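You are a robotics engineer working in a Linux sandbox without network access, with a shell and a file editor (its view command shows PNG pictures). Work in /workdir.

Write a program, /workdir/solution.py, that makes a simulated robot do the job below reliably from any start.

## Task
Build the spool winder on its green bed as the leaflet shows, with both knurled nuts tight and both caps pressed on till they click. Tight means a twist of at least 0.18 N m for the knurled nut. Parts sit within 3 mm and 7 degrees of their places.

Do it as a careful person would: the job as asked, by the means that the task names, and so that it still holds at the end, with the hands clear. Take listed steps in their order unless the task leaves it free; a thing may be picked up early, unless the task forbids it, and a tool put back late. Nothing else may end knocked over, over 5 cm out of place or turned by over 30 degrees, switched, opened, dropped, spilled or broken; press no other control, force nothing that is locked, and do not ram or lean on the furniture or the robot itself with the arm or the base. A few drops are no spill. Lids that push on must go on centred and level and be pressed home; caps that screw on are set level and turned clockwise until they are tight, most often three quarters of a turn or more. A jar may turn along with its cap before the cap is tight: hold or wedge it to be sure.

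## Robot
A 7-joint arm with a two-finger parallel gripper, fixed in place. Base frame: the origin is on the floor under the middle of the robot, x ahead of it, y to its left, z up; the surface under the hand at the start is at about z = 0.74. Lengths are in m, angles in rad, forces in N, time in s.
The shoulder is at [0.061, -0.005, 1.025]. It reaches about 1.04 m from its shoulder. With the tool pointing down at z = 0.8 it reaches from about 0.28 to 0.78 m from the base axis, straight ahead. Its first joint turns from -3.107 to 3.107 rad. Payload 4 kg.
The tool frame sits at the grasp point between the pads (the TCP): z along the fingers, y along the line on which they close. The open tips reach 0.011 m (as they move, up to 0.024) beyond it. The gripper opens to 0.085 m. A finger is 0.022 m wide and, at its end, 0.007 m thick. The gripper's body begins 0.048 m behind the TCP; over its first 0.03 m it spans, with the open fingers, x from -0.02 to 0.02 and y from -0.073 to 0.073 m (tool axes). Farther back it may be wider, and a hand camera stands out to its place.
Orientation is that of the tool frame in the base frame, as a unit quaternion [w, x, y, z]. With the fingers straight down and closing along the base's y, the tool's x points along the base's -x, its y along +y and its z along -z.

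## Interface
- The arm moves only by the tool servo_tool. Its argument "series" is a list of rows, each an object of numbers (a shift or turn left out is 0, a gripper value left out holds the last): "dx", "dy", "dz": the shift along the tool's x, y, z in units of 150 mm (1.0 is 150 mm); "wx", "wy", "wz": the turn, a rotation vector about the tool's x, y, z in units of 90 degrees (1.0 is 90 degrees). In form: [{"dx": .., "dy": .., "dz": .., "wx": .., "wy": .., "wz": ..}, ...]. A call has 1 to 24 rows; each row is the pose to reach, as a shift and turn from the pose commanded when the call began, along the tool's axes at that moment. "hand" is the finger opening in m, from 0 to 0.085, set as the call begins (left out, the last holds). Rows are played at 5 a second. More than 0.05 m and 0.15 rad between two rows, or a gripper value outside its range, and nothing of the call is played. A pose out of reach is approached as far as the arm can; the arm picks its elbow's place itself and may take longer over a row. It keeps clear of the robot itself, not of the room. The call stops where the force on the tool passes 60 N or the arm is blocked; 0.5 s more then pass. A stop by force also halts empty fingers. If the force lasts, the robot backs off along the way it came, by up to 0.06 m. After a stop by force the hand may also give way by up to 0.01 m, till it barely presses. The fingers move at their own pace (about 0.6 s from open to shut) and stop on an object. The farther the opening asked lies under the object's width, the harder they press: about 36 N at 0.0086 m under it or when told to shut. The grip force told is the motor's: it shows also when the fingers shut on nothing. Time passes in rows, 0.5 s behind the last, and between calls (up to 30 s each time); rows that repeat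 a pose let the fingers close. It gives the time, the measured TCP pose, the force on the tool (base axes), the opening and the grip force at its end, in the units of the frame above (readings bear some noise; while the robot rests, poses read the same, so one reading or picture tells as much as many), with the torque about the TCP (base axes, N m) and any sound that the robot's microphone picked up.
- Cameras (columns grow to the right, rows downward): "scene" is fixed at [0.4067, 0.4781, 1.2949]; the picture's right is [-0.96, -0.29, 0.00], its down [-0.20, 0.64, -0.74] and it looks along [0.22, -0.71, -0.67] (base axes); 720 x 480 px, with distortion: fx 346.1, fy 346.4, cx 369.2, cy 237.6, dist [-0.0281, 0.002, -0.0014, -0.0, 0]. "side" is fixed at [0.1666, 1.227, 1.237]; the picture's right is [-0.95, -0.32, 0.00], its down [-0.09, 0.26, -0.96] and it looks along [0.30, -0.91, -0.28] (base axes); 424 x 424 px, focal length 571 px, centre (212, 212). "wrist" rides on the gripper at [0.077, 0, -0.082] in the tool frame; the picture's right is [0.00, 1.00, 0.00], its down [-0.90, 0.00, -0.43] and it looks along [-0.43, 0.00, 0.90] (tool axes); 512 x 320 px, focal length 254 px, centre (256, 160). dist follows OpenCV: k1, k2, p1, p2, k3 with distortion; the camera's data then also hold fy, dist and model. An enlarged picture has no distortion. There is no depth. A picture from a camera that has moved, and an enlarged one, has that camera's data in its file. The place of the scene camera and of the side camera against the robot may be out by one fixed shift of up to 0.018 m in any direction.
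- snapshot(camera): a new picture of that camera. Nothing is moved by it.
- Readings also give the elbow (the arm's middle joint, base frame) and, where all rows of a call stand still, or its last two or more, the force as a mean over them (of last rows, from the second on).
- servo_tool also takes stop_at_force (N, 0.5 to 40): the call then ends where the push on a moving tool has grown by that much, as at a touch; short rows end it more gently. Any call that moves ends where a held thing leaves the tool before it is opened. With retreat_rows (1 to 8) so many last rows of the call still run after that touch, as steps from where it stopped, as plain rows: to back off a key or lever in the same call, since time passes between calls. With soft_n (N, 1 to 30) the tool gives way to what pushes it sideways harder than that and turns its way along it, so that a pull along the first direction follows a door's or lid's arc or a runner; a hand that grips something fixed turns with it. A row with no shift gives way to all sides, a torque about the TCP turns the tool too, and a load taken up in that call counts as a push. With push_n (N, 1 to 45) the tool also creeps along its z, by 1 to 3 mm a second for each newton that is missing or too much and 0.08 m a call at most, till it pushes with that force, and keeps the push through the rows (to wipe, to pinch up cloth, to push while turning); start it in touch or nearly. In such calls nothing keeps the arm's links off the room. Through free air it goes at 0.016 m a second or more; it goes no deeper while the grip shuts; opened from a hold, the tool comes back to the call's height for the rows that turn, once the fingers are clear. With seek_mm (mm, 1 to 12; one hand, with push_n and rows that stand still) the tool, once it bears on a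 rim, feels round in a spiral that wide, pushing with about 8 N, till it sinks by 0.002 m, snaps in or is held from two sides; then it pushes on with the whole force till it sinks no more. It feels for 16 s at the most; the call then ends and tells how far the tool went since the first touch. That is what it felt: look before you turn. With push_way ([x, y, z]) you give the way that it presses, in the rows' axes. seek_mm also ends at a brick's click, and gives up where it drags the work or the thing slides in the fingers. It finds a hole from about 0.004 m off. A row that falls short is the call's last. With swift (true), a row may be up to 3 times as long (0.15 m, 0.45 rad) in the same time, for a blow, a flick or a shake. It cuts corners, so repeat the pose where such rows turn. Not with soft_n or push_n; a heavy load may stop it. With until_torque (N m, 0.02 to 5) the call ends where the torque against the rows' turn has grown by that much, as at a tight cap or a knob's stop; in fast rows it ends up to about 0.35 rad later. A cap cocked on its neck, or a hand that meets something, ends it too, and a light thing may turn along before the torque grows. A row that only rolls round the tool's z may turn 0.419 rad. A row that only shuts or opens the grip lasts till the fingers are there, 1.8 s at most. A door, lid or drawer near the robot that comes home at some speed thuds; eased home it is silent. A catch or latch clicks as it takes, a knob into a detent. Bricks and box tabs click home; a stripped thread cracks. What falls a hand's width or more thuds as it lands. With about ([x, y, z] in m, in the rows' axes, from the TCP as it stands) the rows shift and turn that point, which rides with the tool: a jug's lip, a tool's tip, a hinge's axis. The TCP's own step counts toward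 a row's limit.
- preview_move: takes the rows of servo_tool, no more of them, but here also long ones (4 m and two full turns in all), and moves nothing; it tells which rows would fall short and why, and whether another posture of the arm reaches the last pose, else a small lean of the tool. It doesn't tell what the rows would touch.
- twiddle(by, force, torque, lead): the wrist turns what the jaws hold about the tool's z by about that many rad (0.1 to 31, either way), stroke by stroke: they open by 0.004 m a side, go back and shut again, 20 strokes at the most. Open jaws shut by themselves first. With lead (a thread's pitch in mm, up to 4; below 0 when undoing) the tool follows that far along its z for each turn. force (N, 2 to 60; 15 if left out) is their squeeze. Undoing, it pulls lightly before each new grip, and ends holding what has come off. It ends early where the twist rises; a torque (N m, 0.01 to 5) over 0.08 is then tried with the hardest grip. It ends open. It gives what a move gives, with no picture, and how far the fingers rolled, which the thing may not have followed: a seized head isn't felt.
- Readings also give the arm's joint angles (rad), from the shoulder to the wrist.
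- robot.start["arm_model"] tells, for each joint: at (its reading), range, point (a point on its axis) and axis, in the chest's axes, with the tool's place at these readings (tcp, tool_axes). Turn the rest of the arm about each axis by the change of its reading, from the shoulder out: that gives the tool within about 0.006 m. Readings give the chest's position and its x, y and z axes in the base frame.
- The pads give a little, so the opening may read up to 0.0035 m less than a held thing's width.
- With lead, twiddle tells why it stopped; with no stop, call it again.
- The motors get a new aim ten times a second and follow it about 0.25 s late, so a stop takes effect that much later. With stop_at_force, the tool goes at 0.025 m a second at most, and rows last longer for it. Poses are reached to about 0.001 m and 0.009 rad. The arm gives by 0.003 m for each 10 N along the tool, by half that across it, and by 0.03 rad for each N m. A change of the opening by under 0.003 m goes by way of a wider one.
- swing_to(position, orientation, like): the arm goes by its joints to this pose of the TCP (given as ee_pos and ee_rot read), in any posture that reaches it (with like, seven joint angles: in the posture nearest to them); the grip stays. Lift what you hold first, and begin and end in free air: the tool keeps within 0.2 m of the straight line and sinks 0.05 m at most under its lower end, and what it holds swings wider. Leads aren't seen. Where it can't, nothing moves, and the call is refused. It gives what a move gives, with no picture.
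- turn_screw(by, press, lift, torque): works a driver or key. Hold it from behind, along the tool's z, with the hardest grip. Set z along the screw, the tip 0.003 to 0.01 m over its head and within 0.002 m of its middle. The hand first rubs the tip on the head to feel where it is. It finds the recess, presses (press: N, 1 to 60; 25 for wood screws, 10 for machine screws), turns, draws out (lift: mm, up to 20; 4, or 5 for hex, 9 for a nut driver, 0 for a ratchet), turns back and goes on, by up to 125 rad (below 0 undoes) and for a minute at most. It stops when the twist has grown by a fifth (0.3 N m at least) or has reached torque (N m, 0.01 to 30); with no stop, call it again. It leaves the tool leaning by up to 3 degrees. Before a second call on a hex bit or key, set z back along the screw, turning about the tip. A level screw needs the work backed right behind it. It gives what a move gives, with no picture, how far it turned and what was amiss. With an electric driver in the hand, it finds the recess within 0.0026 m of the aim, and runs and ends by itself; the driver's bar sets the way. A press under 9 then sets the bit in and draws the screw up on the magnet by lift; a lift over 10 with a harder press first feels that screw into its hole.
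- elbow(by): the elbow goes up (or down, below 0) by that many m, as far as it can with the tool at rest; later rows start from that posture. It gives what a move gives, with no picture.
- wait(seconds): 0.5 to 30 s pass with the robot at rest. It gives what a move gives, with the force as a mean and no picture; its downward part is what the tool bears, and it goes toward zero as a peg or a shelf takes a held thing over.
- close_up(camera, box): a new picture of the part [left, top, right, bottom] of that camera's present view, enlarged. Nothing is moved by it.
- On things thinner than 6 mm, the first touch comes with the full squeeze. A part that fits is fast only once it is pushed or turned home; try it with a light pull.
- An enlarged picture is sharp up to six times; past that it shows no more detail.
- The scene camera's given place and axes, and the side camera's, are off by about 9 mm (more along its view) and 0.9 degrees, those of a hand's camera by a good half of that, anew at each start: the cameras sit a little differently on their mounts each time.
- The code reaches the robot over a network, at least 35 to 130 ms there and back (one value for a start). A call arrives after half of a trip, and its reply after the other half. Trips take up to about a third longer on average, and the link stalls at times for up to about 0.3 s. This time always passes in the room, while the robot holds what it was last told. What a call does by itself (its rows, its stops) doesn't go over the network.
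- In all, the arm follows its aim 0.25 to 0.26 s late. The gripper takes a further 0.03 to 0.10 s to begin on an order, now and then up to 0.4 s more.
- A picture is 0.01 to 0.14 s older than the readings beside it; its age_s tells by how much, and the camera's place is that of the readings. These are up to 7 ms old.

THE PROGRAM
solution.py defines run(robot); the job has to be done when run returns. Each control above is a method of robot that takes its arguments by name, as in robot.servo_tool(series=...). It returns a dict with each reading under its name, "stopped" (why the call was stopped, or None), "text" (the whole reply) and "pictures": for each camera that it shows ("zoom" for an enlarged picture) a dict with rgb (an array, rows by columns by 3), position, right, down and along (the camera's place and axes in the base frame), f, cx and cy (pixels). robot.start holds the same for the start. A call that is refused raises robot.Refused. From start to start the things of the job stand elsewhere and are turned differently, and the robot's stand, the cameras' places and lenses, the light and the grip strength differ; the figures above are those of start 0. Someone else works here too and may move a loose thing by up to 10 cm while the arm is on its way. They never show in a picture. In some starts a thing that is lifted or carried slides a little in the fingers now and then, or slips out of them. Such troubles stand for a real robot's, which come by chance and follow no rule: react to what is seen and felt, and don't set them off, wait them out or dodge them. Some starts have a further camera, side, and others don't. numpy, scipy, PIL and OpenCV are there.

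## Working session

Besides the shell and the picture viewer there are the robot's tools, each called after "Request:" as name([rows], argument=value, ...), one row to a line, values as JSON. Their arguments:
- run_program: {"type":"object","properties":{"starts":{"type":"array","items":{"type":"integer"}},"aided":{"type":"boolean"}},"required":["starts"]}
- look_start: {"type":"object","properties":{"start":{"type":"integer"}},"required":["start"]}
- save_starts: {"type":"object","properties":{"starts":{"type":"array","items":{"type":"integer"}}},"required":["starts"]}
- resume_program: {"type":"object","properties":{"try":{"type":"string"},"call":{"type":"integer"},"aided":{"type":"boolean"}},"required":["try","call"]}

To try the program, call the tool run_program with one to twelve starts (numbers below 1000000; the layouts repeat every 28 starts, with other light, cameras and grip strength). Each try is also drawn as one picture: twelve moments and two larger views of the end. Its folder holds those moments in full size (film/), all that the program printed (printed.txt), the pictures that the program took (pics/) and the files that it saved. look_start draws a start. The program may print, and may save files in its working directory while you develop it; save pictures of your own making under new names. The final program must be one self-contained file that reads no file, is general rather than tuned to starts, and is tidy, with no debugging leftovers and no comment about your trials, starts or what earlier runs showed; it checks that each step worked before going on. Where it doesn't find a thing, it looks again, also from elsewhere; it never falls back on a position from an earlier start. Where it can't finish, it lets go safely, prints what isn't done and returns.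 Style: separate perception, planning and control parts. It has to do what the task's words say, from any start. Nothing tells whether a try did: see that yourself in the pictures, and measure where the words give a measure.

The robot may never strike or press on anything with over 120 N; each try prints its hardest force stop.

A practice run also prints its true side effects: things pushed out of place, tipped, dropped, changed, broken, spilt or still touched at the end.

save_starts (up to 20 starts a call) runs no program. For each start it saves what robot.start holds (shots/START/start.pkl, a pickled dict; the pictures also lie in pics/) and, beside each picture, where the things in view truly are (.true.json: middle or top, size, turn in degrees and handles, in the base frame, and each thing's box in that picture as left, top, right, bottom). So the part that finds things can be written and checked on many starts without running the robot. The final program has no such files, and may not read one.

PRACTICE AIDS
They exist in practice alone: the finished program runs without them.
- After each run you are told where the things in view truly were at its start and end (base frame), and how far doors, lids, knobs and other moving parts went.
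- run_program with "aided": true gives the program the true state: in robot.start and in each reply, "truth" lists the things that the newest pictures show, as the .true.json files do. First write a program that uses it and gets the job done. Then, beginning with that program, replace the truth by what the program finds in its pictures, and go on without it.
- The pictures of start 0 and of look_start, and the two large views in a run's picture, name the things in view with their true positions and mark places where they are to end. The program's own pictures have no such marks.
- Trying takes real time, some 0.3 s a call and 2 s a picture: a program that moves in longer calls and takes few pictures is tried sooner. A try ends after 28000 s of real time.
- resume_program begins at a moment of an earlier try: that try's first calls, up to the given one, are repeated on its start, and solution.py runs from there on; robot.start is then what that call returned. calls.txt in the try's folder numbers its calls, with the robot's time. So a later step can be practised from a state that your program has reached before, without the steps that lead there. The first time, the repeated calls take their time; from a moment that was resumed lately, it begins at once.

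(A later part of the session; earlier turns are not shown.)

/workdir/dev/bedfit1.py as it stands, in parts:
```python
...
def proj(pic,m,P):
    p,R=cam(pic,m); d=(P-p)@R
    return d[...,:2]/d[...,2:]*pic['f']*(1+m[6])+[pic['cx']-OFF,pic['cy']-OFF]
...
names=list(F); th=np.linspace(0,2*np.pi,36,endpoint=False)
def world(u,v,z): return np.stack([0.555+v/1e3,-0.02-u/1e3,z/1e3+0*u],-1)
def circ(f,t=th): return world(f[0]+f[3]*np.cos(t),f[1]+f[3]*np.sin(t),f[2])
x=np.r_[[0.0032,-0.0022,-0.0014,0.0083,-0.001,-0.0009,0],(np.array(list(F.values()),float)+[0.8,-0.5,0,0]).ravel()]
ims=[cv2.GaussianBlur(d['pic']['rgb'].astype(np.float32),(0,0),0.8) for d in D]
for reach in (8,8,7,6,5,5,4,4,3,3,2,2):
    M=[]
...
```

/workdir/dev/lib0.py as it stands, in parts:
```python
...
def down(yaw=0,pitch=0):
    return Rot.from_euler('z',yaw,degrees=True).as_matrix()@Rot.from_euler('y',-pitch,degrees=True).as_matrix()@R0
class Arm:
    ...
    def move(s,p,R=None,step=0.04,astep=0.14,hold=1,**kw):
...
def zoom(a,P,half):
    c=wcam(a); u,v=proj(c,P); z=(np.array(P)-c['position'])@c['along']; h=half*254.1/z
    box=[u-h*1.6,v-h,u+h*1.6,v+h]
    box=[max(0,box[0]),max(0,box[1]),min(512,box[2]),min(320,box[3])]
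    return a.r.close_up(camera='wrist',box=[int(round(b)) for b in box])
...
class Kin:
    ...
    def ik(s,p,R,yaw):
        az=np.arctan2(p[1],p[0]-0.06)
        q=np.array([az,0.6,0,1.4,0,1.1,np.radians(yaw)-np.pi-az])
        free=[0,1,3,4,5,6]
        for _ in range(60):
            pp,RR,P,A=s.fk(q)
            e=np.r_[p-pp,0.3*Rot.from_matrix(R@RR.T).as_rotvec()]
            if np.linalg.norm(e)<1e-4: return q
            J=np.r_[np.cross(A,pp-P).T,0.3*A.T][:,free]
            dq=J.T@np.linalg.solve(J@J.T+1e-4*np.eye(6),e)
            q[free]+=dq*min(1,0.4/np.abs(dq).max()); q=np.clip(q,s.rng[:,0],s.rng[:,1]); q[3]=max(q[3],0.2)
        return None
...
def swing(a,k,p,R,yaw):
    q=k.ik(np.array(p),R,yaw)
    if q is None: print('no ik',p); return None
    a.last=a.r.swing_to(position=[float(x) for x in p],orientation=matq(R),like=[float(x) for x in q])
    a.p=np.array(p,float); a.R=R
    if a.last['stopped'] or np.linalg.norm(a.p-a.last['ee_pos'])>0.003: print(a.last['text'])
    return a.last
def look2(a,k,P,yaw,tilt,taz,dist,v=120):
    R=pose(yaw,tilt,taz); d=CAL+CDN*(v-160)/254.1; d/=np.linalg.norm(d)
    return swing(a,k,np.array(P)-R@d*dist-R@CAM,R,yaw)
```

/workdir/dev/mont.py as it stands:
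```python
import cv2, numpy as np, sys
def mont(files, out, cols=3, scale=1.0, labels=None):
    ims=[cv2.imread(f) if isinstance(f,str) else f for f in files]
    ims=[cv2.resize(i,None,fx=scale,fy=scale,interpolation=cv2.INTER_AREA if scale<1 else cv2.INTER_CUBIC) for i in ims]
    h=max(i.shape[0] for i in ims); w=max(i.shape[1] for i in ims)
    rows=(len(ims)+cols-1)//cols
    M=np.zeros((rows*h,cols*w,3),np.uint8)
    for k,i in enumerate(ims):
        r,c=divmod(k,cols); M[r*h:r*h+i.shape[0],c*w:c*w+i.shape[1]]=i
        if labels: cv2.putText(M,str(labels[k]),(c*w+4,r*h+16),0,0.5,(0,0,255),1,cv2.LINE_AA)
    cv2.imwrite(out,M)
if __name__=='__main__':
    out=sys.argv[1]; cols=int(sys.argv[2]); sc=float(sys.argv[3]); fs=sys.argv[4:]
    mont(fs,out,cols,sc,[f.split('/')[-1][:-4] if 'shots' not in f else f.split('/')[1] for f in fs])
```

View /workdir/pics/g1.png

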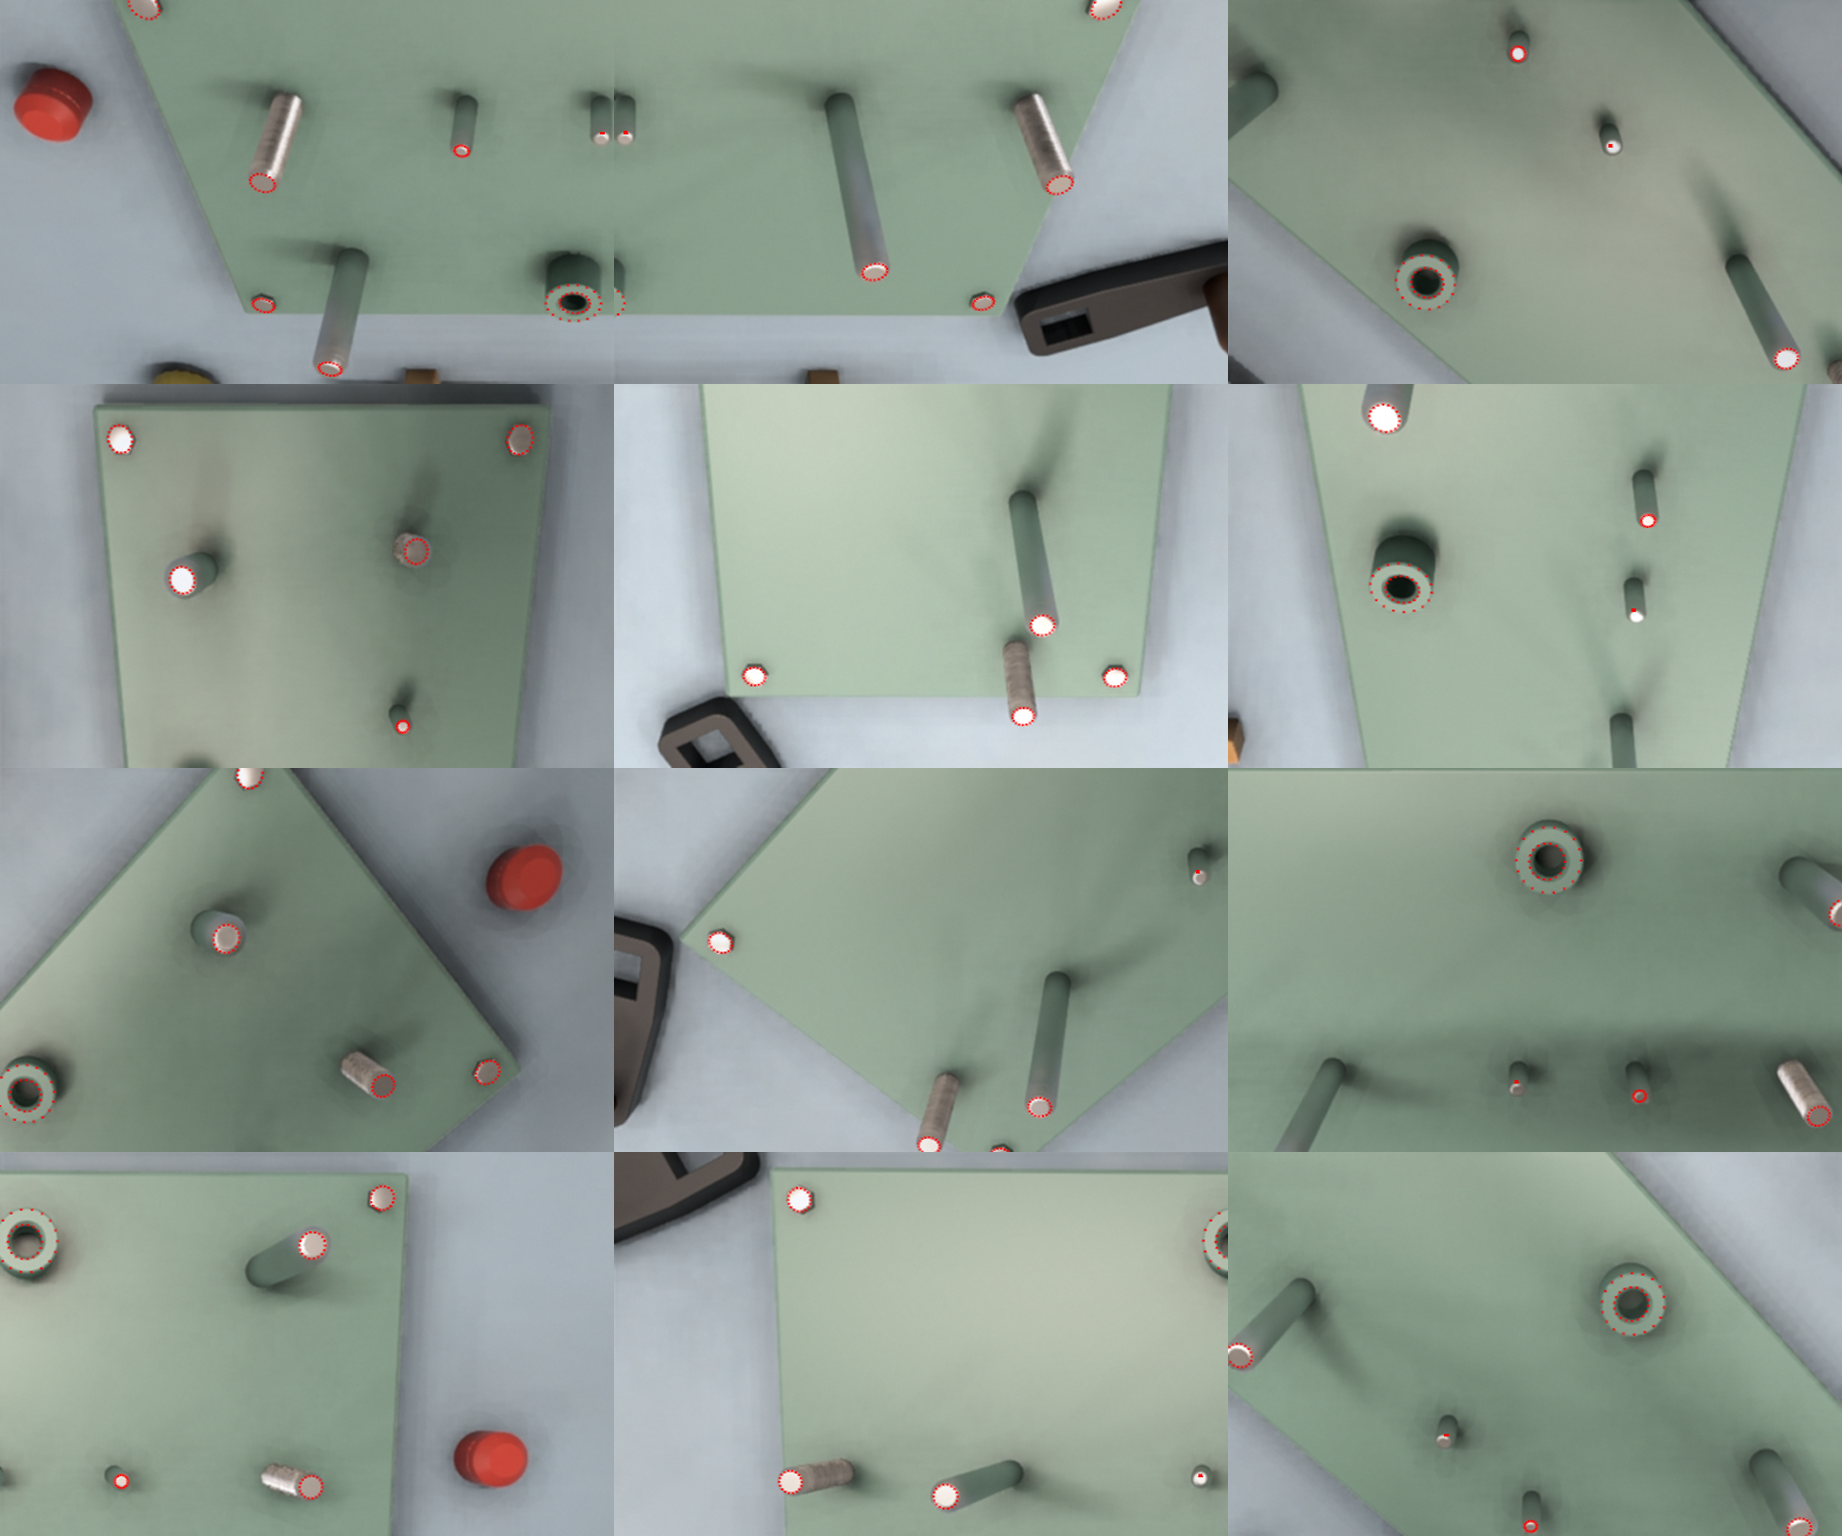

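```bash
cd /workdir; cat >> dev/bedfit1.py <<'EOF'
print()
for q,j,ok,nr,e in M:
    if j<4:
        b=((proj(q,x[:7],circ(x[7+4*j:11+4*j])[ok])-e)*nr).sum(1)
        print(names[j],[d['tag'][1:] for d in D if d['pic'] is q][0],ok.sum(),np.linalg.lstsq(nr,b,rcond=None)[0].round(1),np.abs(b).mean().round(2))
# rectified top view of the bed plane
outs=[]
for d in D:
    uu,vv=np.meshgrid(np.arange(-130,130,0.2),np.arange(72,-72,-0.2))
    uv=proj(d['pic'],x[:7],world(uu,vv,751.8)).astype(np.float32)
    outs.append(cv2.remap(d['pic']['rgb'][...,::-1],uv[...,0],uv[...,1],cv2.INTER_LINEAR))
A=np.array(outs).astype(np.float32); A[A.sum(-1)==0]=np.nan
import warnings; warnings.simplefilter('ignore')
cv2.imwrite('pics/g1.png',np.nan_to_num(np.nanmean(A,0)).astype(np.uint8))
EOF
sed -i 's/for reach in (8,8,7,6,5,5,4,4,3,3,2,2):/for reach in (5,5,5,4,4,3,3,2,2):/' dev/bedfit1.py; python3 dev/bedfit1.py 0.5 1e-6 | tail -n +9
```

```text
2 105 [ 0.00371 -0.00576 -0.00242  0.00131 -0.002   -0.00663 -0.     ] 0.462 397.3184691166284
b++ [116.36  56.94 753.97   3.4 ]
b+- [116.68 -56.11 754.17   3.59]
b-+ [-115.15   54.26  753.5     3.34]
b-- [-114.91  -56.88  753.69    3.39]
cone [ 82.06  35.82 796.54   3.19]
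studR [ 88.65 -25.09 784.29   3.02]
spin [ 39.69 -25.28 771.72   1.83]
med [  3.26 -25.36 766.69   1.85]
big [-54.86 -25.57 814.08   2.82]
studL [-105.71  -25.67  784.06    3.02]
sock [ 12.27  41.68 765.44   8.67]
sockin [ 11.86  41.36 765.61   4.75]
[-0.   0.1] [ 0.3 -0. ] [0.1 0. ] [ 0.  -0.2] [-0.   0.1] [0.2 0.2] [-0.4 -0.5] [-0.3 -0.3] [-0.3 -0.3] [0.1 0.2] [0.1 0.1] [0.3 0.2] [0.2 0.3] [0.4 0.3] [ 0.6 -0. ] [-0.7 -0.6] [-0.3 -0.4] [ 0.2 -0.9] [-0.   0.3] [0.  0.1] [0.1 0.5] [ 0.  -0.3] [-0.1 -0.1] [ 0.3 -0.4] [-0.3  0. ] [-0.1 -0.1] [-0.1  0.1] 
b++ (0, 25, -0.085) 23 [-0.1  0. ] 0.82
b++ (45, 0, -0.085) 31 [-0.2 -0.1] 0.33
b-+ (45, 0, 0.085) 36 [0.3 0.5] 0.5
b-- (45, 0, 0.085) 36 [0.1 0.1] 0.32
b++ (90, 0, -0.085) 36 [-0.5 -0.7] 0.73
b+- (90, 0, -0.085) 31 [-0.7 -0.2] 0.65
b-+ (90, 0, 0.085) 36 [-0.4 -0.1] 0.36
b-- (90, 0, 0.085) 36 [-0.2 -0.4] 0.44
b++ (90, 20, -0.085) 36 [0.1 0.2] 0.46
b+- (90, 20, -0.085) 36 [ 0.2 -0.1] 0.55
b-+ (90, 20, 0.085) 33 [0.1 0.5] 0.56
b-- (90, 20, 0.085) 36 [0.5 0.3] 0.38
b+- (135, 0, -0.085) 28 [0.  0.5] 0.46
b-+ (135, 0, 0.085) 36 [ 0.7 -0.2] 0.55
b++ (180, 0, -0.085) 32 [-0.8 -0.5] 0.7
b-+ (180, 0, 0.085) 36 [ 0.  -0.9] 0.67
b++ (180, 20, -0.085) 31 [-0.2  0.4] 0.47
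b-+ (180, 20, 0.085) 36 [-0.   0.6] 0.48
b++ (225, 0, -0.085) 36 [-0.  -0.1] 0.56
b-- (225, 0, 0.085) 29 [ 0.3 -0.4] 0.55
b++ (270, 0, -0.085) 33 [-0.2  0.5] 0.52
b+- (270, 0, -0.085) 36 [-0.1  0.1] 0.39
```

View /workdir/pics/g1.png

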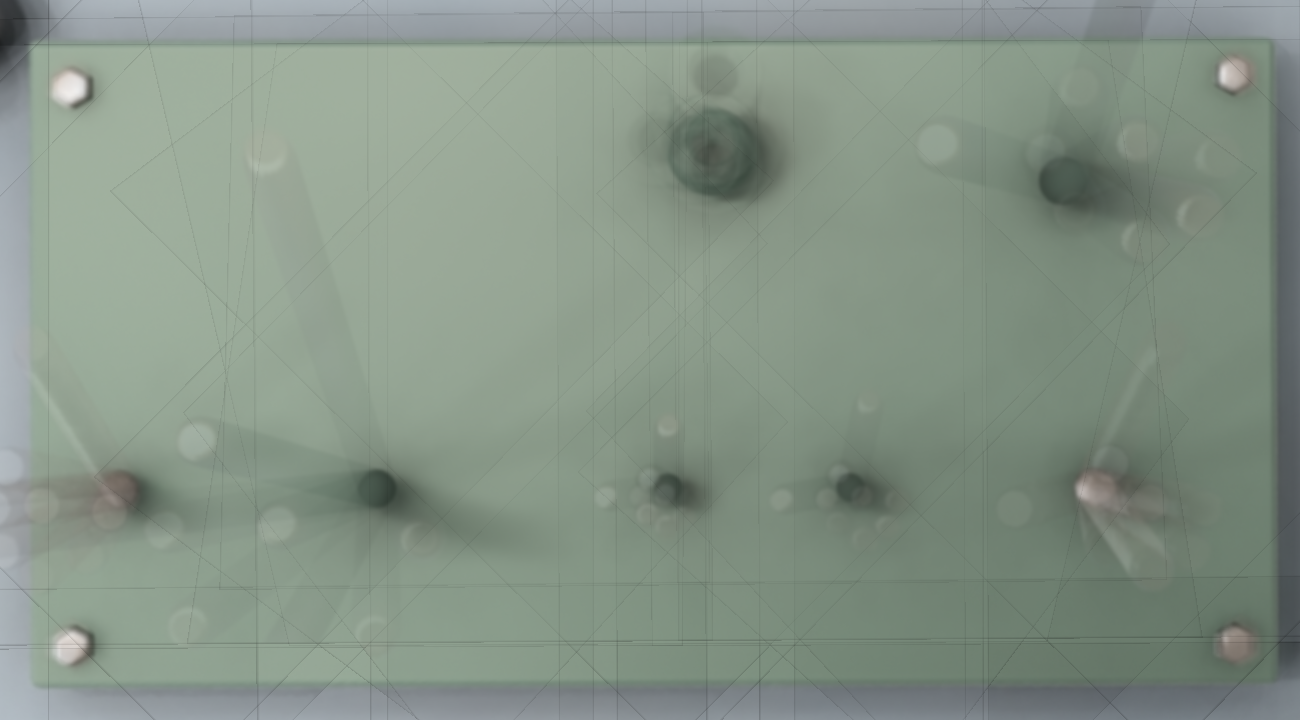

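```bash
cd /workdir; sed -i 's/q=np.array(\[az,0.6,0,1.4,0,1.1,np.radians(yaw)-np.pi-az\])/q=np.array([az,0.6,0,1.4,0,1.1,np.clip(np.radians(yaw)-np.pi-az,-3,3)])/' dev/lib0.py
cat dev/lib0.py > solution.py; cat >> solution.py <<'EOF'
def run(robot):
    a=Arm(robot); D=[]; k=Kin(robot.start)
    def rec(tag,r):
        pic=list(r['pictures'].values())[0]; D.append(dict(tag=tag,pic=pic,cp=a.p.copy(),cR=a.R.copy(),last={k:v for k,v in a.last.items() if k!='pictures'}))
        pickle.dump(D,open('geo8b.pkl','wb'))
    T=[t for t in robot.start['truth']]
    for t in T:
        P=np.array(t['centre'])
        if 'leaflet' in t['name'] or (P[1]<-0.32): continue
        views=((90,45,90,0.28),(180,20,0,0.25),(270,20,270,0.26)) if P[1]>-0.12 else ((270,45,270,0.28),(180,20,0,0.25),(270,0,0,0.25))
        if 'bridge' in t['name']: views=((180,10,0,0.25),(90,10,0,0.25),(270,10,0,0.25))
        for yaw,tilt,taz,dist in views:
            r=look2(a,k,P,yaw,tilt,taz,dist)
            if r is None: continue
            for dy in ((0,) if 'bridge' not in t['name'] else (-0.06,0.06)):
                rec((t['name'],t['centre'],t['yaw'],yaw,tilt),zoom(a,P+[0,dy,0],max(0.026,0.62*max(t['size'])) if 'bridge' not in t['name'] else 0.06))
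    sc=robot.start['pictures']['side']
    az=np.degrees(np.arctan2(sc['along'][1],sc['along'][0]))%180
    for yaw,w in ((az+90,0.085),(az,0.085),(az,0.045),(az,0.02)):
        swing(a,k,[0.5,0.2,1.0],down(yaw),yaw); a.move(a.p,hand=w,hold=4)
        u,v=proj(sc,a.p+[0,0,0.11]); h=0.16*sc['f']/((a.p-sc['position'])@sc['along'])
        rec(('hand',yaw,w),robot.close_up(camera='side',box=[int(max(0,u-h)),int(max(0,v-h)),int(min(424,u+h)),int(min(424,v+h))]))
    swing(a,k,[0.38,-0.2,0.85],down(180),180)
    for w in (0.085,0.07,0.05,0.035,0.02,0.0):
        a.move([0.38,-0.2,0.775],hand=w,hold=4)
        r=a.move([0.38,-0.2,0.745],step=0.002,stop_at_force=3)
        print(w,r['ee_pos'],r['ft_force'],r['grip_width'],r['clock'])
    print(r['text'])
EOF
```

```text
(no output)
```

Request:
run_program(starts=[8], aided=true)

```text
start 8: the program ran to its end; ended at 220 s after 98 calls; force stops 0; side effects: none; picture: runs/007_start8/film.png
truly, at the start (base frame, m): large gear middle [0.47, 0.239, 0.767], turned -161.0 degrees; medium gear middle [0.367, 0.029, 0.748], turned -153.0 degrees; spindle gear middle [0.681, 0.256, 0.777], turned 95.0 degrees; gear bridge middle [0.692, -0.017, 0.756], turned -91.0 degrees; spacer middle [0.425, 0.105, 0.748], turned -60.0 degrees; spacer middle [0.554, -0.398, 0.748], turned 13.0 degrees; crank handle middle [0.616, 0.15, 0.76], turned 118.0 degrees; bare spool middle [0.421, -0.096, 0.76], turned 4.0 degrees; thread guide middle [0.69, -0.305, 0.774], turned -90.0 degrees; cone disc middle [0.738, -0.106, 0.745], turned 74.0 degrees; silk cone middle [0.463, -0.293, 0.777], turned -170.0 degrees; knurled nut middle [0.674, -0.184, 0.747], turned 73.0 degrees; knurled nut middle [0.605,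 -0.331, 0.747], turned 75.0 degrees; crank cap middle [0.44, -0.014, 0.747], turned -166.0 degrees; spool cap middle [0.535, -0.176, 0.747], turned -13.0 degrees
truly, at the end (base frame, m): large gear middle [0.47, 0.239, 0.767], turned -161.0 degrees; medium gear middle [0.367, 0.029, 0.748], turned -153.0 degrees; spindle gear middle [0.681, 0.256, 0.777], turned 95.0 degrees; gear bridge middle [0.692, -0.017, 0.756], turned -91.0 degrees; spacer middle [0.425, 0.105, 0.748], turned -60.0 degrees; spacer middle [0.554, -0.398, 0.748], turned 13.0 degrees; crank handle middle [0.616, 0.15, 0.76], turned 118.0 degrees; bare spool middle [0.421, -0.096, 0.76], turned 4.0 degrees; thread guide middle [0.69, -0.305, 0.774], turned -90.0 degrees; cone disc middle [0.738, -0.106, 0.745], turned 74.0 degrees; silk cone middle [0.463, -0.293, 0.777], turned -170.0 degrees; knurled nut middle [0.674, -0.184, 0.747], turned 73.0 degrees; knurled nut middle [0.605, -0.331, 0.747], turned 75.0 degrees; crank cap middle [0.44, -0.014, 0.747], turned -166.0 degrees; spool cap middle [0.535, -0.176, 0.747], turned -13.0 degrees
-0.02, 0.02, 0.0]
grip_width: 0.0854
grip_force: 0.0
joint angles: [-0.764, 0.871, -0.028, 1.299, -0.393, 1.588, -0.426]
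elbow: [0.2891, -0.2269, 1.2944]
the forearm leant on something, up to 58 N
chest position: [-0.0002, 0.0003, 1.0249]
chest axes: [[1.0, -0.0001, 0.0002], [0.0001, 1.0, -0.0004], [-0.0002, 0.0004, 1.0]]
hardest press of base, trunk or arm so far: 40 N
stops so far: 1
stopped: the arm was blocked (forearm on something outside); the commanded pose is now the measured one
no ik [ 0.69       -0.31060409  0.93158845]
no ik [ 0.738      -0.23985707  0.87466616]
STOP stopped in row 15: the force on the tool changed by as much as was asked; the commanded pose now lies on the row's line, as far along as the tool got
0.085 [0.38, -0.1999, 0.7506] [0.1, -0.7, -0.4] 0.0853 199.7
STOP stopped in row 12: the force on the tool changed by as much as was asked; the commanded pose now lies on the row's line, as far along as the tool got
0.07 [0.3792, -0.1997, 0.7561] [-0.2, 0.0, 0.9] 0.0708 204.4
STOP stopped in row 10: the force on the tool changed by as much as was asked; the commanded pose now lies on the row's line, as far along as the tool got
0.05 [0.3805, -0.2006, 0.7609] [0.0, 0.6, 0.6] 0.0505 208.5
STOP stopped in row 9: the force on the tool changed by as much as was asked; the commanded pose now lies on the row's line, as far along as the tool got
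0.035 [0.3806, -0.1999, 0.7631] [-1.0, -0.8, 0.2] 0.0352 212.4
STOP stopped in row 8: the force on the tool changed by as much as was asked; the commanded pose now lies on the row's line, as far along as the tool got
0.02 [0.3799, -0.1995, 0.7641] [-0.6, -1.0, -0.2] 0.0204 216.2
STOP stopped in row 8: the force on the tool changed by as much as was asked; the commanded pose now lies on the row's line, as far along as the tool got
0.0 [0.3797, -0.2, 0.764] [0.0, 0.4, -0.4] 0.0 220.0
clock: 220.0
ee_pos: [0.3797, -0.2, 0.764]
ee_rot: [0.0, 1.0, 0.0, -0.003]
ft_force: [0.0, 0.4, -0.4]
moment: [0.0, 0.0, -0.02]
grip_width: 0.0
grip_force: 30.4
joint angles: [-0.567, 0.644, -0.009, 2.084, 0.019, 0.419, 0.543]
elbow: [0.2708, -0.1396, 1.358]
joints allow a turn about the tool's z of: [4.712, -3.665]
chest position: [0.0, 0.0, 1.0249]
chest axes: [[1.0, 0.0, 0.0], [0.0, 1.0, 0.0], [0.0, 0.0, 1.0]]
hardest press of base, trunk or arm so far: 40 N
stops so far: 1
stopped in row 8: the force on the tool changed by as much as was asked; the commanded pose now lies on the row's line, as far along as the tool got
```

```bash
cd /workdir; python3 - <<'EOF'
import cv2,pickle,sys,numpy as np
sys.path.insert(0,'dev')
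from mont import mont
from lib0 import *
D=pickle.load(open('runs/007_start8/geo8b.pkl','rb'))
ims=[]
for d in D:
    if d['tag'][0]!='hand': continue
    pic=d['pic']; im=cv2.resize(pic['rgb'][...,::-1],None,fx=1.6,fy=1.6,interpolation=cv2.INTER_CUBIC); im=(255*(im/255.)**0.6).astype(np.uint8)
    ax=0 if len(ims)==0 else 1
    def P(a,z):
        v=np.zeros(3); v[ax]=a; v[2]=z; return tuple(int(x) for x in 1.6*proj(pic,d['cp']+d['cR']@v))
    for a in np.arange(-0.1,0.101,0.02): cv2.line(im,P(a,0.02),P(a,-0.26),(0,0,255) if abs(a)<1e-6 else (0,200,0),1); cv2.putText(im,str(round(a*100)),P(a,0.03),0,0.4,(0,0,255))
    for z in np.arange(-0.26,0.021,0.02): cv2.line(im,P(-0.1,z),P(0.1,z),(0,0,255) if abs(z)<1e-6 else (0,200,0),1); cv2.putText(im,str(round(z*100)),P(0.11,z),0,0.4,(0,0,255))
    ims.append(im[:,60:-60])
mont([ims[0],ims[1],ims[3]],'pics/g1.png',3,1)
EOF
```

```text
(no output)
```

View /workdir/pics/g1.png

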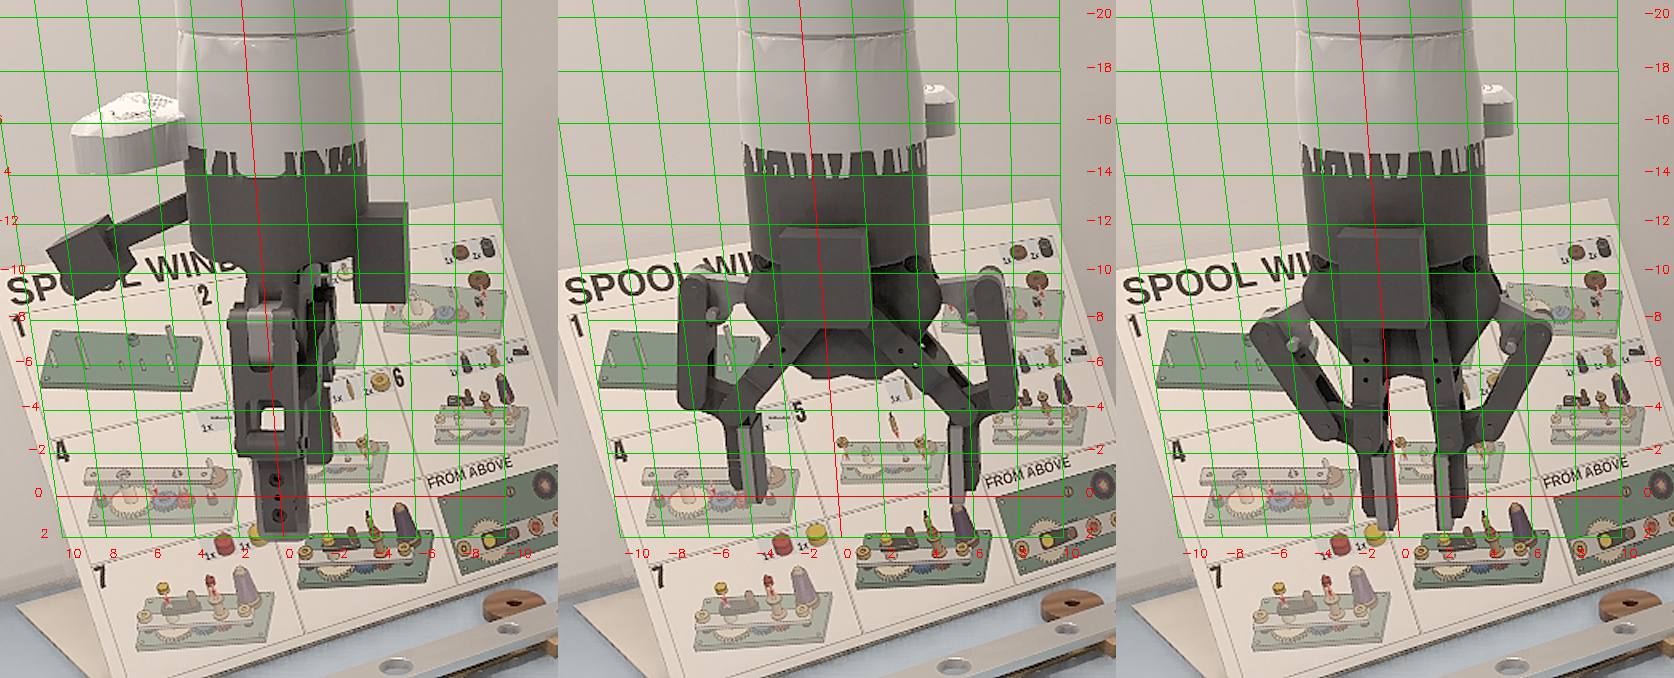

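```bash
cd /workdir; mkdir -p src; cat > src/10_geometry.py <<'EOF'
# ---------------------------------------------------------------------------
# Geometry
# ---------------------------------------------------------------------------

MM = 1e-3
UP = np.array([0.0, 0.0, 1.0])


def turn(vector):
    return Rotation.from_rotvec(vector).as_matrix()


def rotvec(matrix):
    return Rotation.from_matrix(matrix).as_rotvec()


def about_z(angle):
    return turn(UP * angle)


def unit(vector):
    return vector / np.maximum(np.linalg.norm(vector, axis=-1, keepdims=True), 1e-12)


def wrap(angle, period=2 * np.pi):
    return (angle + period / 2) % period - period / 2


def level(vector):
    return np.array([vector[0], vector[1], 0.0])


def angle_between(a, b):
    return float(np.arctan2(np.linalg.norm(np.cross(a, b)), np.dot(a, b)))


def swing_onto(a, b):
    """The least rotation that takes direction a to direction b."""
    return turn(unit(np.cross(a, b)) * angle_between(a, b))


class Pose:
    """A rigid placement; a @ b chains two of them and a(points) maps points."""

    def __init__(self, p=(0, 0, 0), R=None):
        self.p = np.array(p, float)
        self.R = np.eye(3) if R is None else np.array(R, float)

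    def __call__(self, points):
        return np.asarray(points, float) @ self.R.T + self.p

    def __matmul__(self, other):
        return Pose(self(other.p), self.R @ other.R)

    def inverse(self):
        return Pose(-self.R.T @ self.p, self.R.T)

    def shifted(self, shift):
        return Pose(self.p + shift, self.R)

    def nudged(self, twist):
        """Shifted by twist[:3] and turned in place by twist[3:], in the outer axes."""
        return Pose(self.p + twist[:3], turn(twist[3:6]) @ self.R)

    @property
    def yaw(self):
        return float(np.arctan2(self.R[1, 0], self.R[0, 0]))

    @property
    def lean(self):
        return angle_between(self.R[:, 2], UP)


EOF
cat > src/20_shapes.py <<'EOF'
# ---------------------------------------------------------------------------
# Perception: shapes
# ---------------------------------------------------------------------------

class Solid:
    """An upright prism or frustum (given in mm), or a hole of that form.

    The outline is a radius or a polygon that is star-shaped about `at`. Rims named in
    `creases` ("top", "foot") show as edges even where they are not on the silhouette.
    """

    def __init__(self, outline, foot, top, taper=1.0, at=(0, 0), hole=False, creases=("top",)):
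        self.round = np.isscalar(outline)
        self.foot, self.top, self.taper = foot * MM, top * MM, taper
        self.at, self.hole, self.creases = np.array(at) * MM, hole, creases
        if self.round:
            self.radius = outline * MM
            angles = np.linspace(0, 2 * np.pi, int(np.clip(5 * outline, 20, 72)), endpoint=False)
            spokes = np.stack([np.cos(angles), np.sin(angles)], 1)
            self.rim, self.along = self.radius * spokes, spokes[:, ::-1] * [-1, 1]
        else:
            corners = np.array(outline, float) * MM
            self.rim, self.along = self._sample(corners, 2 * MM)
            dense = np.concatenate([corners, self._sample(corners, 0.3 * MM)[0]])
            self.bearings = np.linspace(-np.pi, np.pi, 1441)
            self.radii = np.interp(self.bearings, np.arctan2(dense[:, 1], dense[:, 0]),
                                   np.linalg.norm(dense, axis=1), period=2 * np.pi)
            self.radius = self.radii.max()

    @staticmethod
    def _sample(corners, spacing):
        points, along = [], []
        for a, b in zip(corners, np.roll(corners, -1, 0)):
            count = max(1, int(round(np.linalg.norm(b - a) / spacing)))
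            points += [a + (b - a) * (k + 0.5) / count for k in range(count)]
            along += [unit(b - a)] * count
        return np.array(points), np.array(along)

    def contains(self, points, margin):
        flat, z = points[..., :2] - self.at, points[..., 2]
        radius = self.radius
        if not self.round:
            bearing = np.arctan2(flat[..., 1], flat[..., 0])
            radius = self.radii[((bearing + np.pi) * (720 / np.pi) + 0.5).astype(int)]
        radius = radius * (1 + (self.taper - 1) * (z - self.foot) / (self.top - self.foot))
        return ((np.hypot(flat[..., 0], flat[..., 1]) < radius - margin)
                & (z >= self.foot + min(margin, 0)) & (z <= self.top - min(margin, 0)))

    def curves(self, eye):
        """Points, tangents and crease flags of both rims and of the sides' outline."""
        curves = []
        for name, z, scale in (("foot", self.foot, 1.0), ("top", self.top, self.taper)):
            if name in self.creases or not self.hole:
                points = np.c_[self.at + self.rim * scale, np.full(len(self.rim), z)]
                curves.append((points, np.c_[self.along, np.zeros(len(points))], name in self.creases))
        height = self.top - self.foot
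        if self.round and not self.hole and height >= 3 * MM:
            flat = eye[:2] - self.at
            at_eye = self.radius * (1 + (self.taper - 1) * (eye[2] - self.foot) / height)
            if abs(at_eye) < np.linalg.norm(flat):
                count = int(height / (1.5 * MM))
                share = ((np.arange(count) + 0.5) / count)[:, None]
                for side in (-1, 1):
                    bearing = np.arctan2(flat[1], flat[0]) + side * np.arccos(at_eye / np.linalg.norm(flat))
                    spoke = self.radius * np.array([np.cos(bearing), np.sin(bearing)])
                    a, b = np.r_[self.at + spoke, self.foot], np.r_[self.at + spoke * self.taper, self.top]
                    curves.append((a + share * (b - a), np.tile(unit(b - a), (count, 1)), True))
        return curves


class Shape:
    """A union of solids less its holes, standing on z = 0."""

    RAY_STEPS = MM * np.r_[0.5, 1, 1.5, np.arange(2, 12, 1.0), np.arange(12, 90, 3.0)]

    def __init__(self, *solids):
        self.solids = solids
        self.height = max(s.top for s in solids if not s.hole)
        self.hull = np.concatenate([
            np.c_[s.at + s.rim[::max(1, len(s.rim) // 24)] * scale,
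                  np.full(len(s.rim[::max(1, len(s.rim) // 24)]), z)]
            for s in solids if not s.hole for z, scale in ((s.foot, 1.0), (s.top, s.taper))])
        self.radius = np.linalg.norm(self.hull[:, :2], axis=1).max()

    def contains(self, points, margin=0.12 * MM):
        inside = np.zeros(points.shape[:-1], bool)
        for solid in self.solids:
            if not solid.hole:
                inside |= solid.contains(points, margin)
        for solid in self.solids:
            if solid.hole:
                inside &= ~solid.contains(points, -margin)
        return inside

    def contour(self, eye):
        """Points and tangents of the edges that show from `eye` (in the shape's frame)."""
        curves = [curve for solid in self.solids for curve in solid.curves(eye)]
        points = np.concatenate([c[0] for c in curves])
        tangents = np.concatenate([c[1] for c in curves])
        crease = np.concatenate([np.full(len(c[0]), c[2]) for c in curves])
        rays = unit(eye - points)[:, None]
        covered = self.contains(points[:, None] + rays * self.RAY_STEPS[:, None]).any(1)
        backed = self.contains(points[:, None] - rays * self.RAY_STEPS[:6, None]).any(1)
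        shown = ~covered & (crease | ~backed)
        return points[shown], tangents[shown]


def rectangle(length, width):
    return [(length / 2, -width / 2), (length / 2, width / 2), (-length / 2, width / 2), (-length / 2, -width / 2)]


def cogs(count, root, tip, root_share, tip_share):
    """The outline of a gear with a tooth on the x axis; shares are parts of the pitch."""
    corners = ((root, -root_share), (tip, -tip_share), (tip, tip_share), (root, root_share))
    angles = [(radius, 2 * np.pi * (k + share / 2) / count) for k in range(count) for radius, share in corners]
    return [(radius * np.cos(angle), radius * np.sin(angle)) for radius, angle in angles]


EOF
cat > src/30_view.py <<'EOF'
# ---------------------------------------------------------------------------
# Perception: pictures and fitting shapes to their edges
# ---------------------------------------------------------------------------

class View:
    """One picture of the hand camera; `mount` corrects the camera's given place."""

    EDGE_FLOOR = 4.0

    def __init__(self, picture, mount, tool=None, opening=None):
        axes = np.stack([picture["right"], picture["down"], picture["along"]], 1)
        self.given = Pose(picture["position"], Rotation.from_matrix(axes).as_matrix())
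        self.camera = self.given @ mount
        self.tool, self.opening = tool, opening
        self.f = picture["f"]
        self.centre = np.array([picture["cx"], picture["cy"]]) - 0.5
        self.rgb = np.asarray(picture["rgb"])
        self.size = np.array(self.rgb.shape[1::-1])
        self.smooth = cv2.GaussianBlur(self.rgb.astype(np.float32), (0, 0), 0.9)

    def pixels(self, local):
        return local[..., :2] / np.maximum(local[..., 2:], 1e-3) * self.f + self.centre

    def project(self, points):
        return self.pixels(self.camera.inverse()(points))

    def on_plane(self, pixels, z):
        flat = (np.asarray(pixels, float) - self.centre) / self.f
        rays = np.concatenate([flat, np.ones_like(flat[..., :1])], -1) @ self.camera.R.T
        return self.camera.p + rays * (z - self.camera.p[2]) / np.minimum(rays[..., 2:], -1e-3)

    def inside(self, pixels, border=2):
        return ((pixels > border) & (pixels < self.size - 1 - border)).all(-1)

    def sample(self, pixels, image=None):
        pixels = pixels.astype(np.float32)
        return cv2.remap(self.smooth if image is None else image, pixels[..., 0], pixels[..., 1],
                         cv2.INTER_LINEAR, borderMode=cv2.BORDER_REPLICATE)

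    def behind_fingers(self, points):
        """Which points the pads or the fingers' links hide."""
        if self.tool is None:
            return np.zeros(len(points), bool)
        to_tool = self.tool.inverse()
        start, eye = to_tool(points), to_tool(self.camera.p)
        hidden = np.zeros(len(points), bool)
        for low, high in finger_boxes(self.opening):
            with np.errstate(divide="ignore", invalid="ignore"):
                a, b = (low - 0.6 * MM - start) / (eye - start), (high + 0.6 * MM - start) / (eye - start)
            hidden |= np.maximum(np.minimum(a, b).max(1), 0) < np.minimum(np.maximum(a, b).min(1), 1)
        return hidden

    def outline(self, shape, placed, hide=None):
        """The visible edge points of a shape placed in the camera's frame, their pixels and normals."""
        points, tangents = shape.contour(placed.inverse().p)
        pixels = self.pixels(placed(points))
        run = self.pixels(placed(points + 0.1 * MM * tangents)) - pixels
        world = (self.camera @ placed)(points)
        keep = self.inside(pixels) & ~self.behind_fingers(world)
        if hide is not None:
            keep &= ~hide(world, self.camera.p)
        return points[keep], pixels[keep], unit(run[keep])[:, ::-1] * [1, -1]

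    def edges(self, pixels, normals, reach):
        """Offset along each normal of the best edge within `reach` pixels, and its strength."""
        steps = np.arange(-np.ceil(reach) - 1.5, np.ceil(reach) + 1.6, 0.5)
        profile = self.sample(pixels[:, None] + steps[None, :, None] * normals[:, None])
        slope = np.linalg.norm(profile[:, 3:] - profile[:, :-3], axis=2) / 1.5
        places = (steps[3:] + steps[:-3]) / 2
        before, here, after = slope[:, :-2], slope[:, 1:-1], slope[:, 2:]
        peak = (here >= before) & (here > after)
        merit = np.where(peak, np.sqrt(here) * np.exp(-0.5 * (places[1:-1] / reach) ** 2), 0)
        best, rows = merit.argmax(1), np.arange(len(pixels))
        a, b, c = before[rows, best], here[rows, best], after[rows, best]
        offset = places[1:-1][best] + 0.25 * (a - c) / np.minimum(a - 2 * b + c, -1e-6)
        found = peak[rows, best]
        return np.where(found, offset, 0), np.where(found, b, 0)

    def best_shift(self, pixels, normals, reach):
        """The shift of an outline, up to `reach` pixels, that lies best on edges, and its merit."""
        stride = max(1.0, reach / 16)
        if getattr(self, "_stride", None) != stride:
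            soft = cv2.GaussianBlur(self.smooth, (0, 0), 0.6 * stride)
            gx, gy = (cv2.Sobel(soft, cv2.CV_32F, *order) * (stride / 8) for order in ((1, 0), (0, 1)))
            self._stride = stride
            self._tensor = np.stack([(gx * gx).sum(2), (gx * gy).sum(2), (gy * gy).sum(2)], 2)
        skip = max(1, len(pixels) // 160)
        pixels, normals = pixels[::skip], normals[::skip]
        steps = np.arange(-reach, reach + 0.1, stride)
        shifts = np.stack(np.meshgrid(steps, steps), -1).reshape(-1, 2)
        spots = pixels[:, None] + shifts[None]
        tensor = self.sample(spots, self._tensor)
        mix = np.stack([normals[:, 0] ** 2, 2 * normals[:, 0] * normals[:, 1], normals[:, 1] ** 2], 1)
        across = np.maximum(np.einsum("nsk,nk->ns", tensor, mix), 0)
        aligned = across / (tensor[..., 0] + tensor[..., 2] + 1e-3)
        merit = (np.sqrt(across) / (np.sqrt(across) + 12) * aligned * self.inside(spots)).mean(0)
        return shifts[merit.argmax()], float(merit.max())


def fit_edges(shape, views, place, start, spread, reaches, hide=None):
    """Refine the parameters of place(x, view), the shape's pose in a view's camera frame.

    `spread` is how far each parameter may be off. Returns the parameters and the share
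    of the outline that lies on an edge.
    """
    x, spread, share = np.array(start, float), np.array(spread, float), 0.0
    for reach in reaches:
        rows, gaps, strengths = [], [], []
        for view in views:
            points, pixels, normals = view.outline(shape, place(x, view), hide)
            if len(points) < 8:
                continue
            offset, strength = view.edges(pixels, normals, reach)
            moved = [view.pixels(place(x + step, view)(points)) - pixels for step in np.diag(spread) * 1e-3]
            rows.append(np.stack([(m * normals).sum(1) * 1e3 for m in moved], 1))
            gaps.append(offset)
            strengths.append(strength)
        if not rows:
            return x, 0.0
        jacobian, gap, strength = np.concatenate(rows), np.concatenate(gaps), np.concatenate(strengths)
        trust = np.clip(strength / (3 * View.EDGE_FLOOR), 0, 1) ** 2
        step, weight = np.zeros(len(x)), trust
        for scale in (reach, reach / 2, max(0.8, reach / 4)):
            weight = trust / (1 + ((gap - jacobian @ step) / scale) ** 2) ** 2 / 4
            step = np.linalg.solve((jacobian.T * weight) @ jacobian + np.eye(len(x)),
                                   (jacobian.T * weight) @ gap - (x - start) / spread)
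        x = x + step * spread
        share = float(np.mean((np.abs(gap - jacobian @ step) < 2.0) & (strength > View.EDGE_FLOOR)))
    return x, share


EOF
cat > src/15_hand.py <<'EOF'
def tip_reach(opening):
    """How far the finger tips stand beyond the TCP."""
    return np.sqrt(0.057 ** 2 - ((opening - 0.011) / 2) ** 2) - 0.0328


def finger_boxes(opening):
    """Corner pairs of boxes, in the tool's frame, round the pads and the links behind them."""
    half, tip = opening / 2, tip_reach(opening)
    boxes = [((-0.011, half, tip - 0.019), (0.011, half + 0.009, tip)),
             ((-0.011, half, tip - 0.038), (0.011, half + 0.014, tip - 0.019)),
             ((-0.020, half, tip - 0.062), (0.020, half + 0.032, tip - 0.038))]
    mirror = np.array([1, -1, 1])
    return [(np.minimum(side * low, side * high), np.maximum(side * low, side * high))
            for low, high in np.array(boxes) for side in (1, mirror)]


EOF
cat > src/00_head.py <<'EOF'
"""Builds the spool winder on its bed, step by step as the leaflet shows."""

import cv2
import numpy as np
from scipy.spatial.transform import Rotation

EOF
cat > dev/rect.py <<'EOF'
import sys; sys.path.insert(0,'dev')
import pickle,glob
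for f in ('00_head','10_geometry','15_hand','20_shapes','30_view'): exec(open(f'src/{f}.py').read())
from mont import mont
m=np.load('dev/cal8.npy'); mount=Pose(m[:3],turn(m[3:6]))
D=pickle.load(open('runs/007_start8/geo8b.pkl','rb'))+pickle.load(open('runs/006_start8/geo8.pkl','rb'))
def views(name): return [(d['tag'],View(d['pic'],mount)) for d in D if d['tag'][0]==name]
def side(v,c,H,R,s=10):
    """picture warped onto the upright plane through the axis, facing the camera"""
    n=unit(level(v.camera.p-c)); t=np.cross(UP,n)
    a,z=np.meshgrid(np.arange(-R,R,1/s),np.arange(H+8,-8,-1/s))
    im=v.sample(v.project(np.r_[c[:2],0.74]+(a[...,None]*t+z[...,None]*UP)*MM),v.rgb)[...,::-1].copy()
    for k in range(0,H+6,10): cv2.line(im,(0,int((H+8-k)*s)),(25,int((H+8-k)*s)),(0,0,255))
    return im
def top(v,c,z,yaw,RX,RY,s=10):
    a,b=np.meshgrid(np.arange(-RX,RX,1/s),np.arange(RY,-RY,-1/s))
    P=Pose(np.r_[c[:2],0.74],about_z(np.radians(yaw)))(np.stack([a,b,a*0+z],-1)*MM)
    return v.sample(v.project(P),v.rgb)[...,::-1].copy()
if __name__=='__main__':
    ims=[]
    for n in ('large gear','medium gear','spindle gear','crank handle','bare spool','spacer','thread guide','crank cap'):
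        vs=views(n)
        ims+=[v.rgb[:,56:456,::-1] for t,v in vs[:3 if n in('large gear','medium gear','spindle gear','crank handle') else 1]]
    mont(ims,'pics/g1.png',4,1.15)
EOF
python3 dev/rect.py
```

```text
(no output)
```

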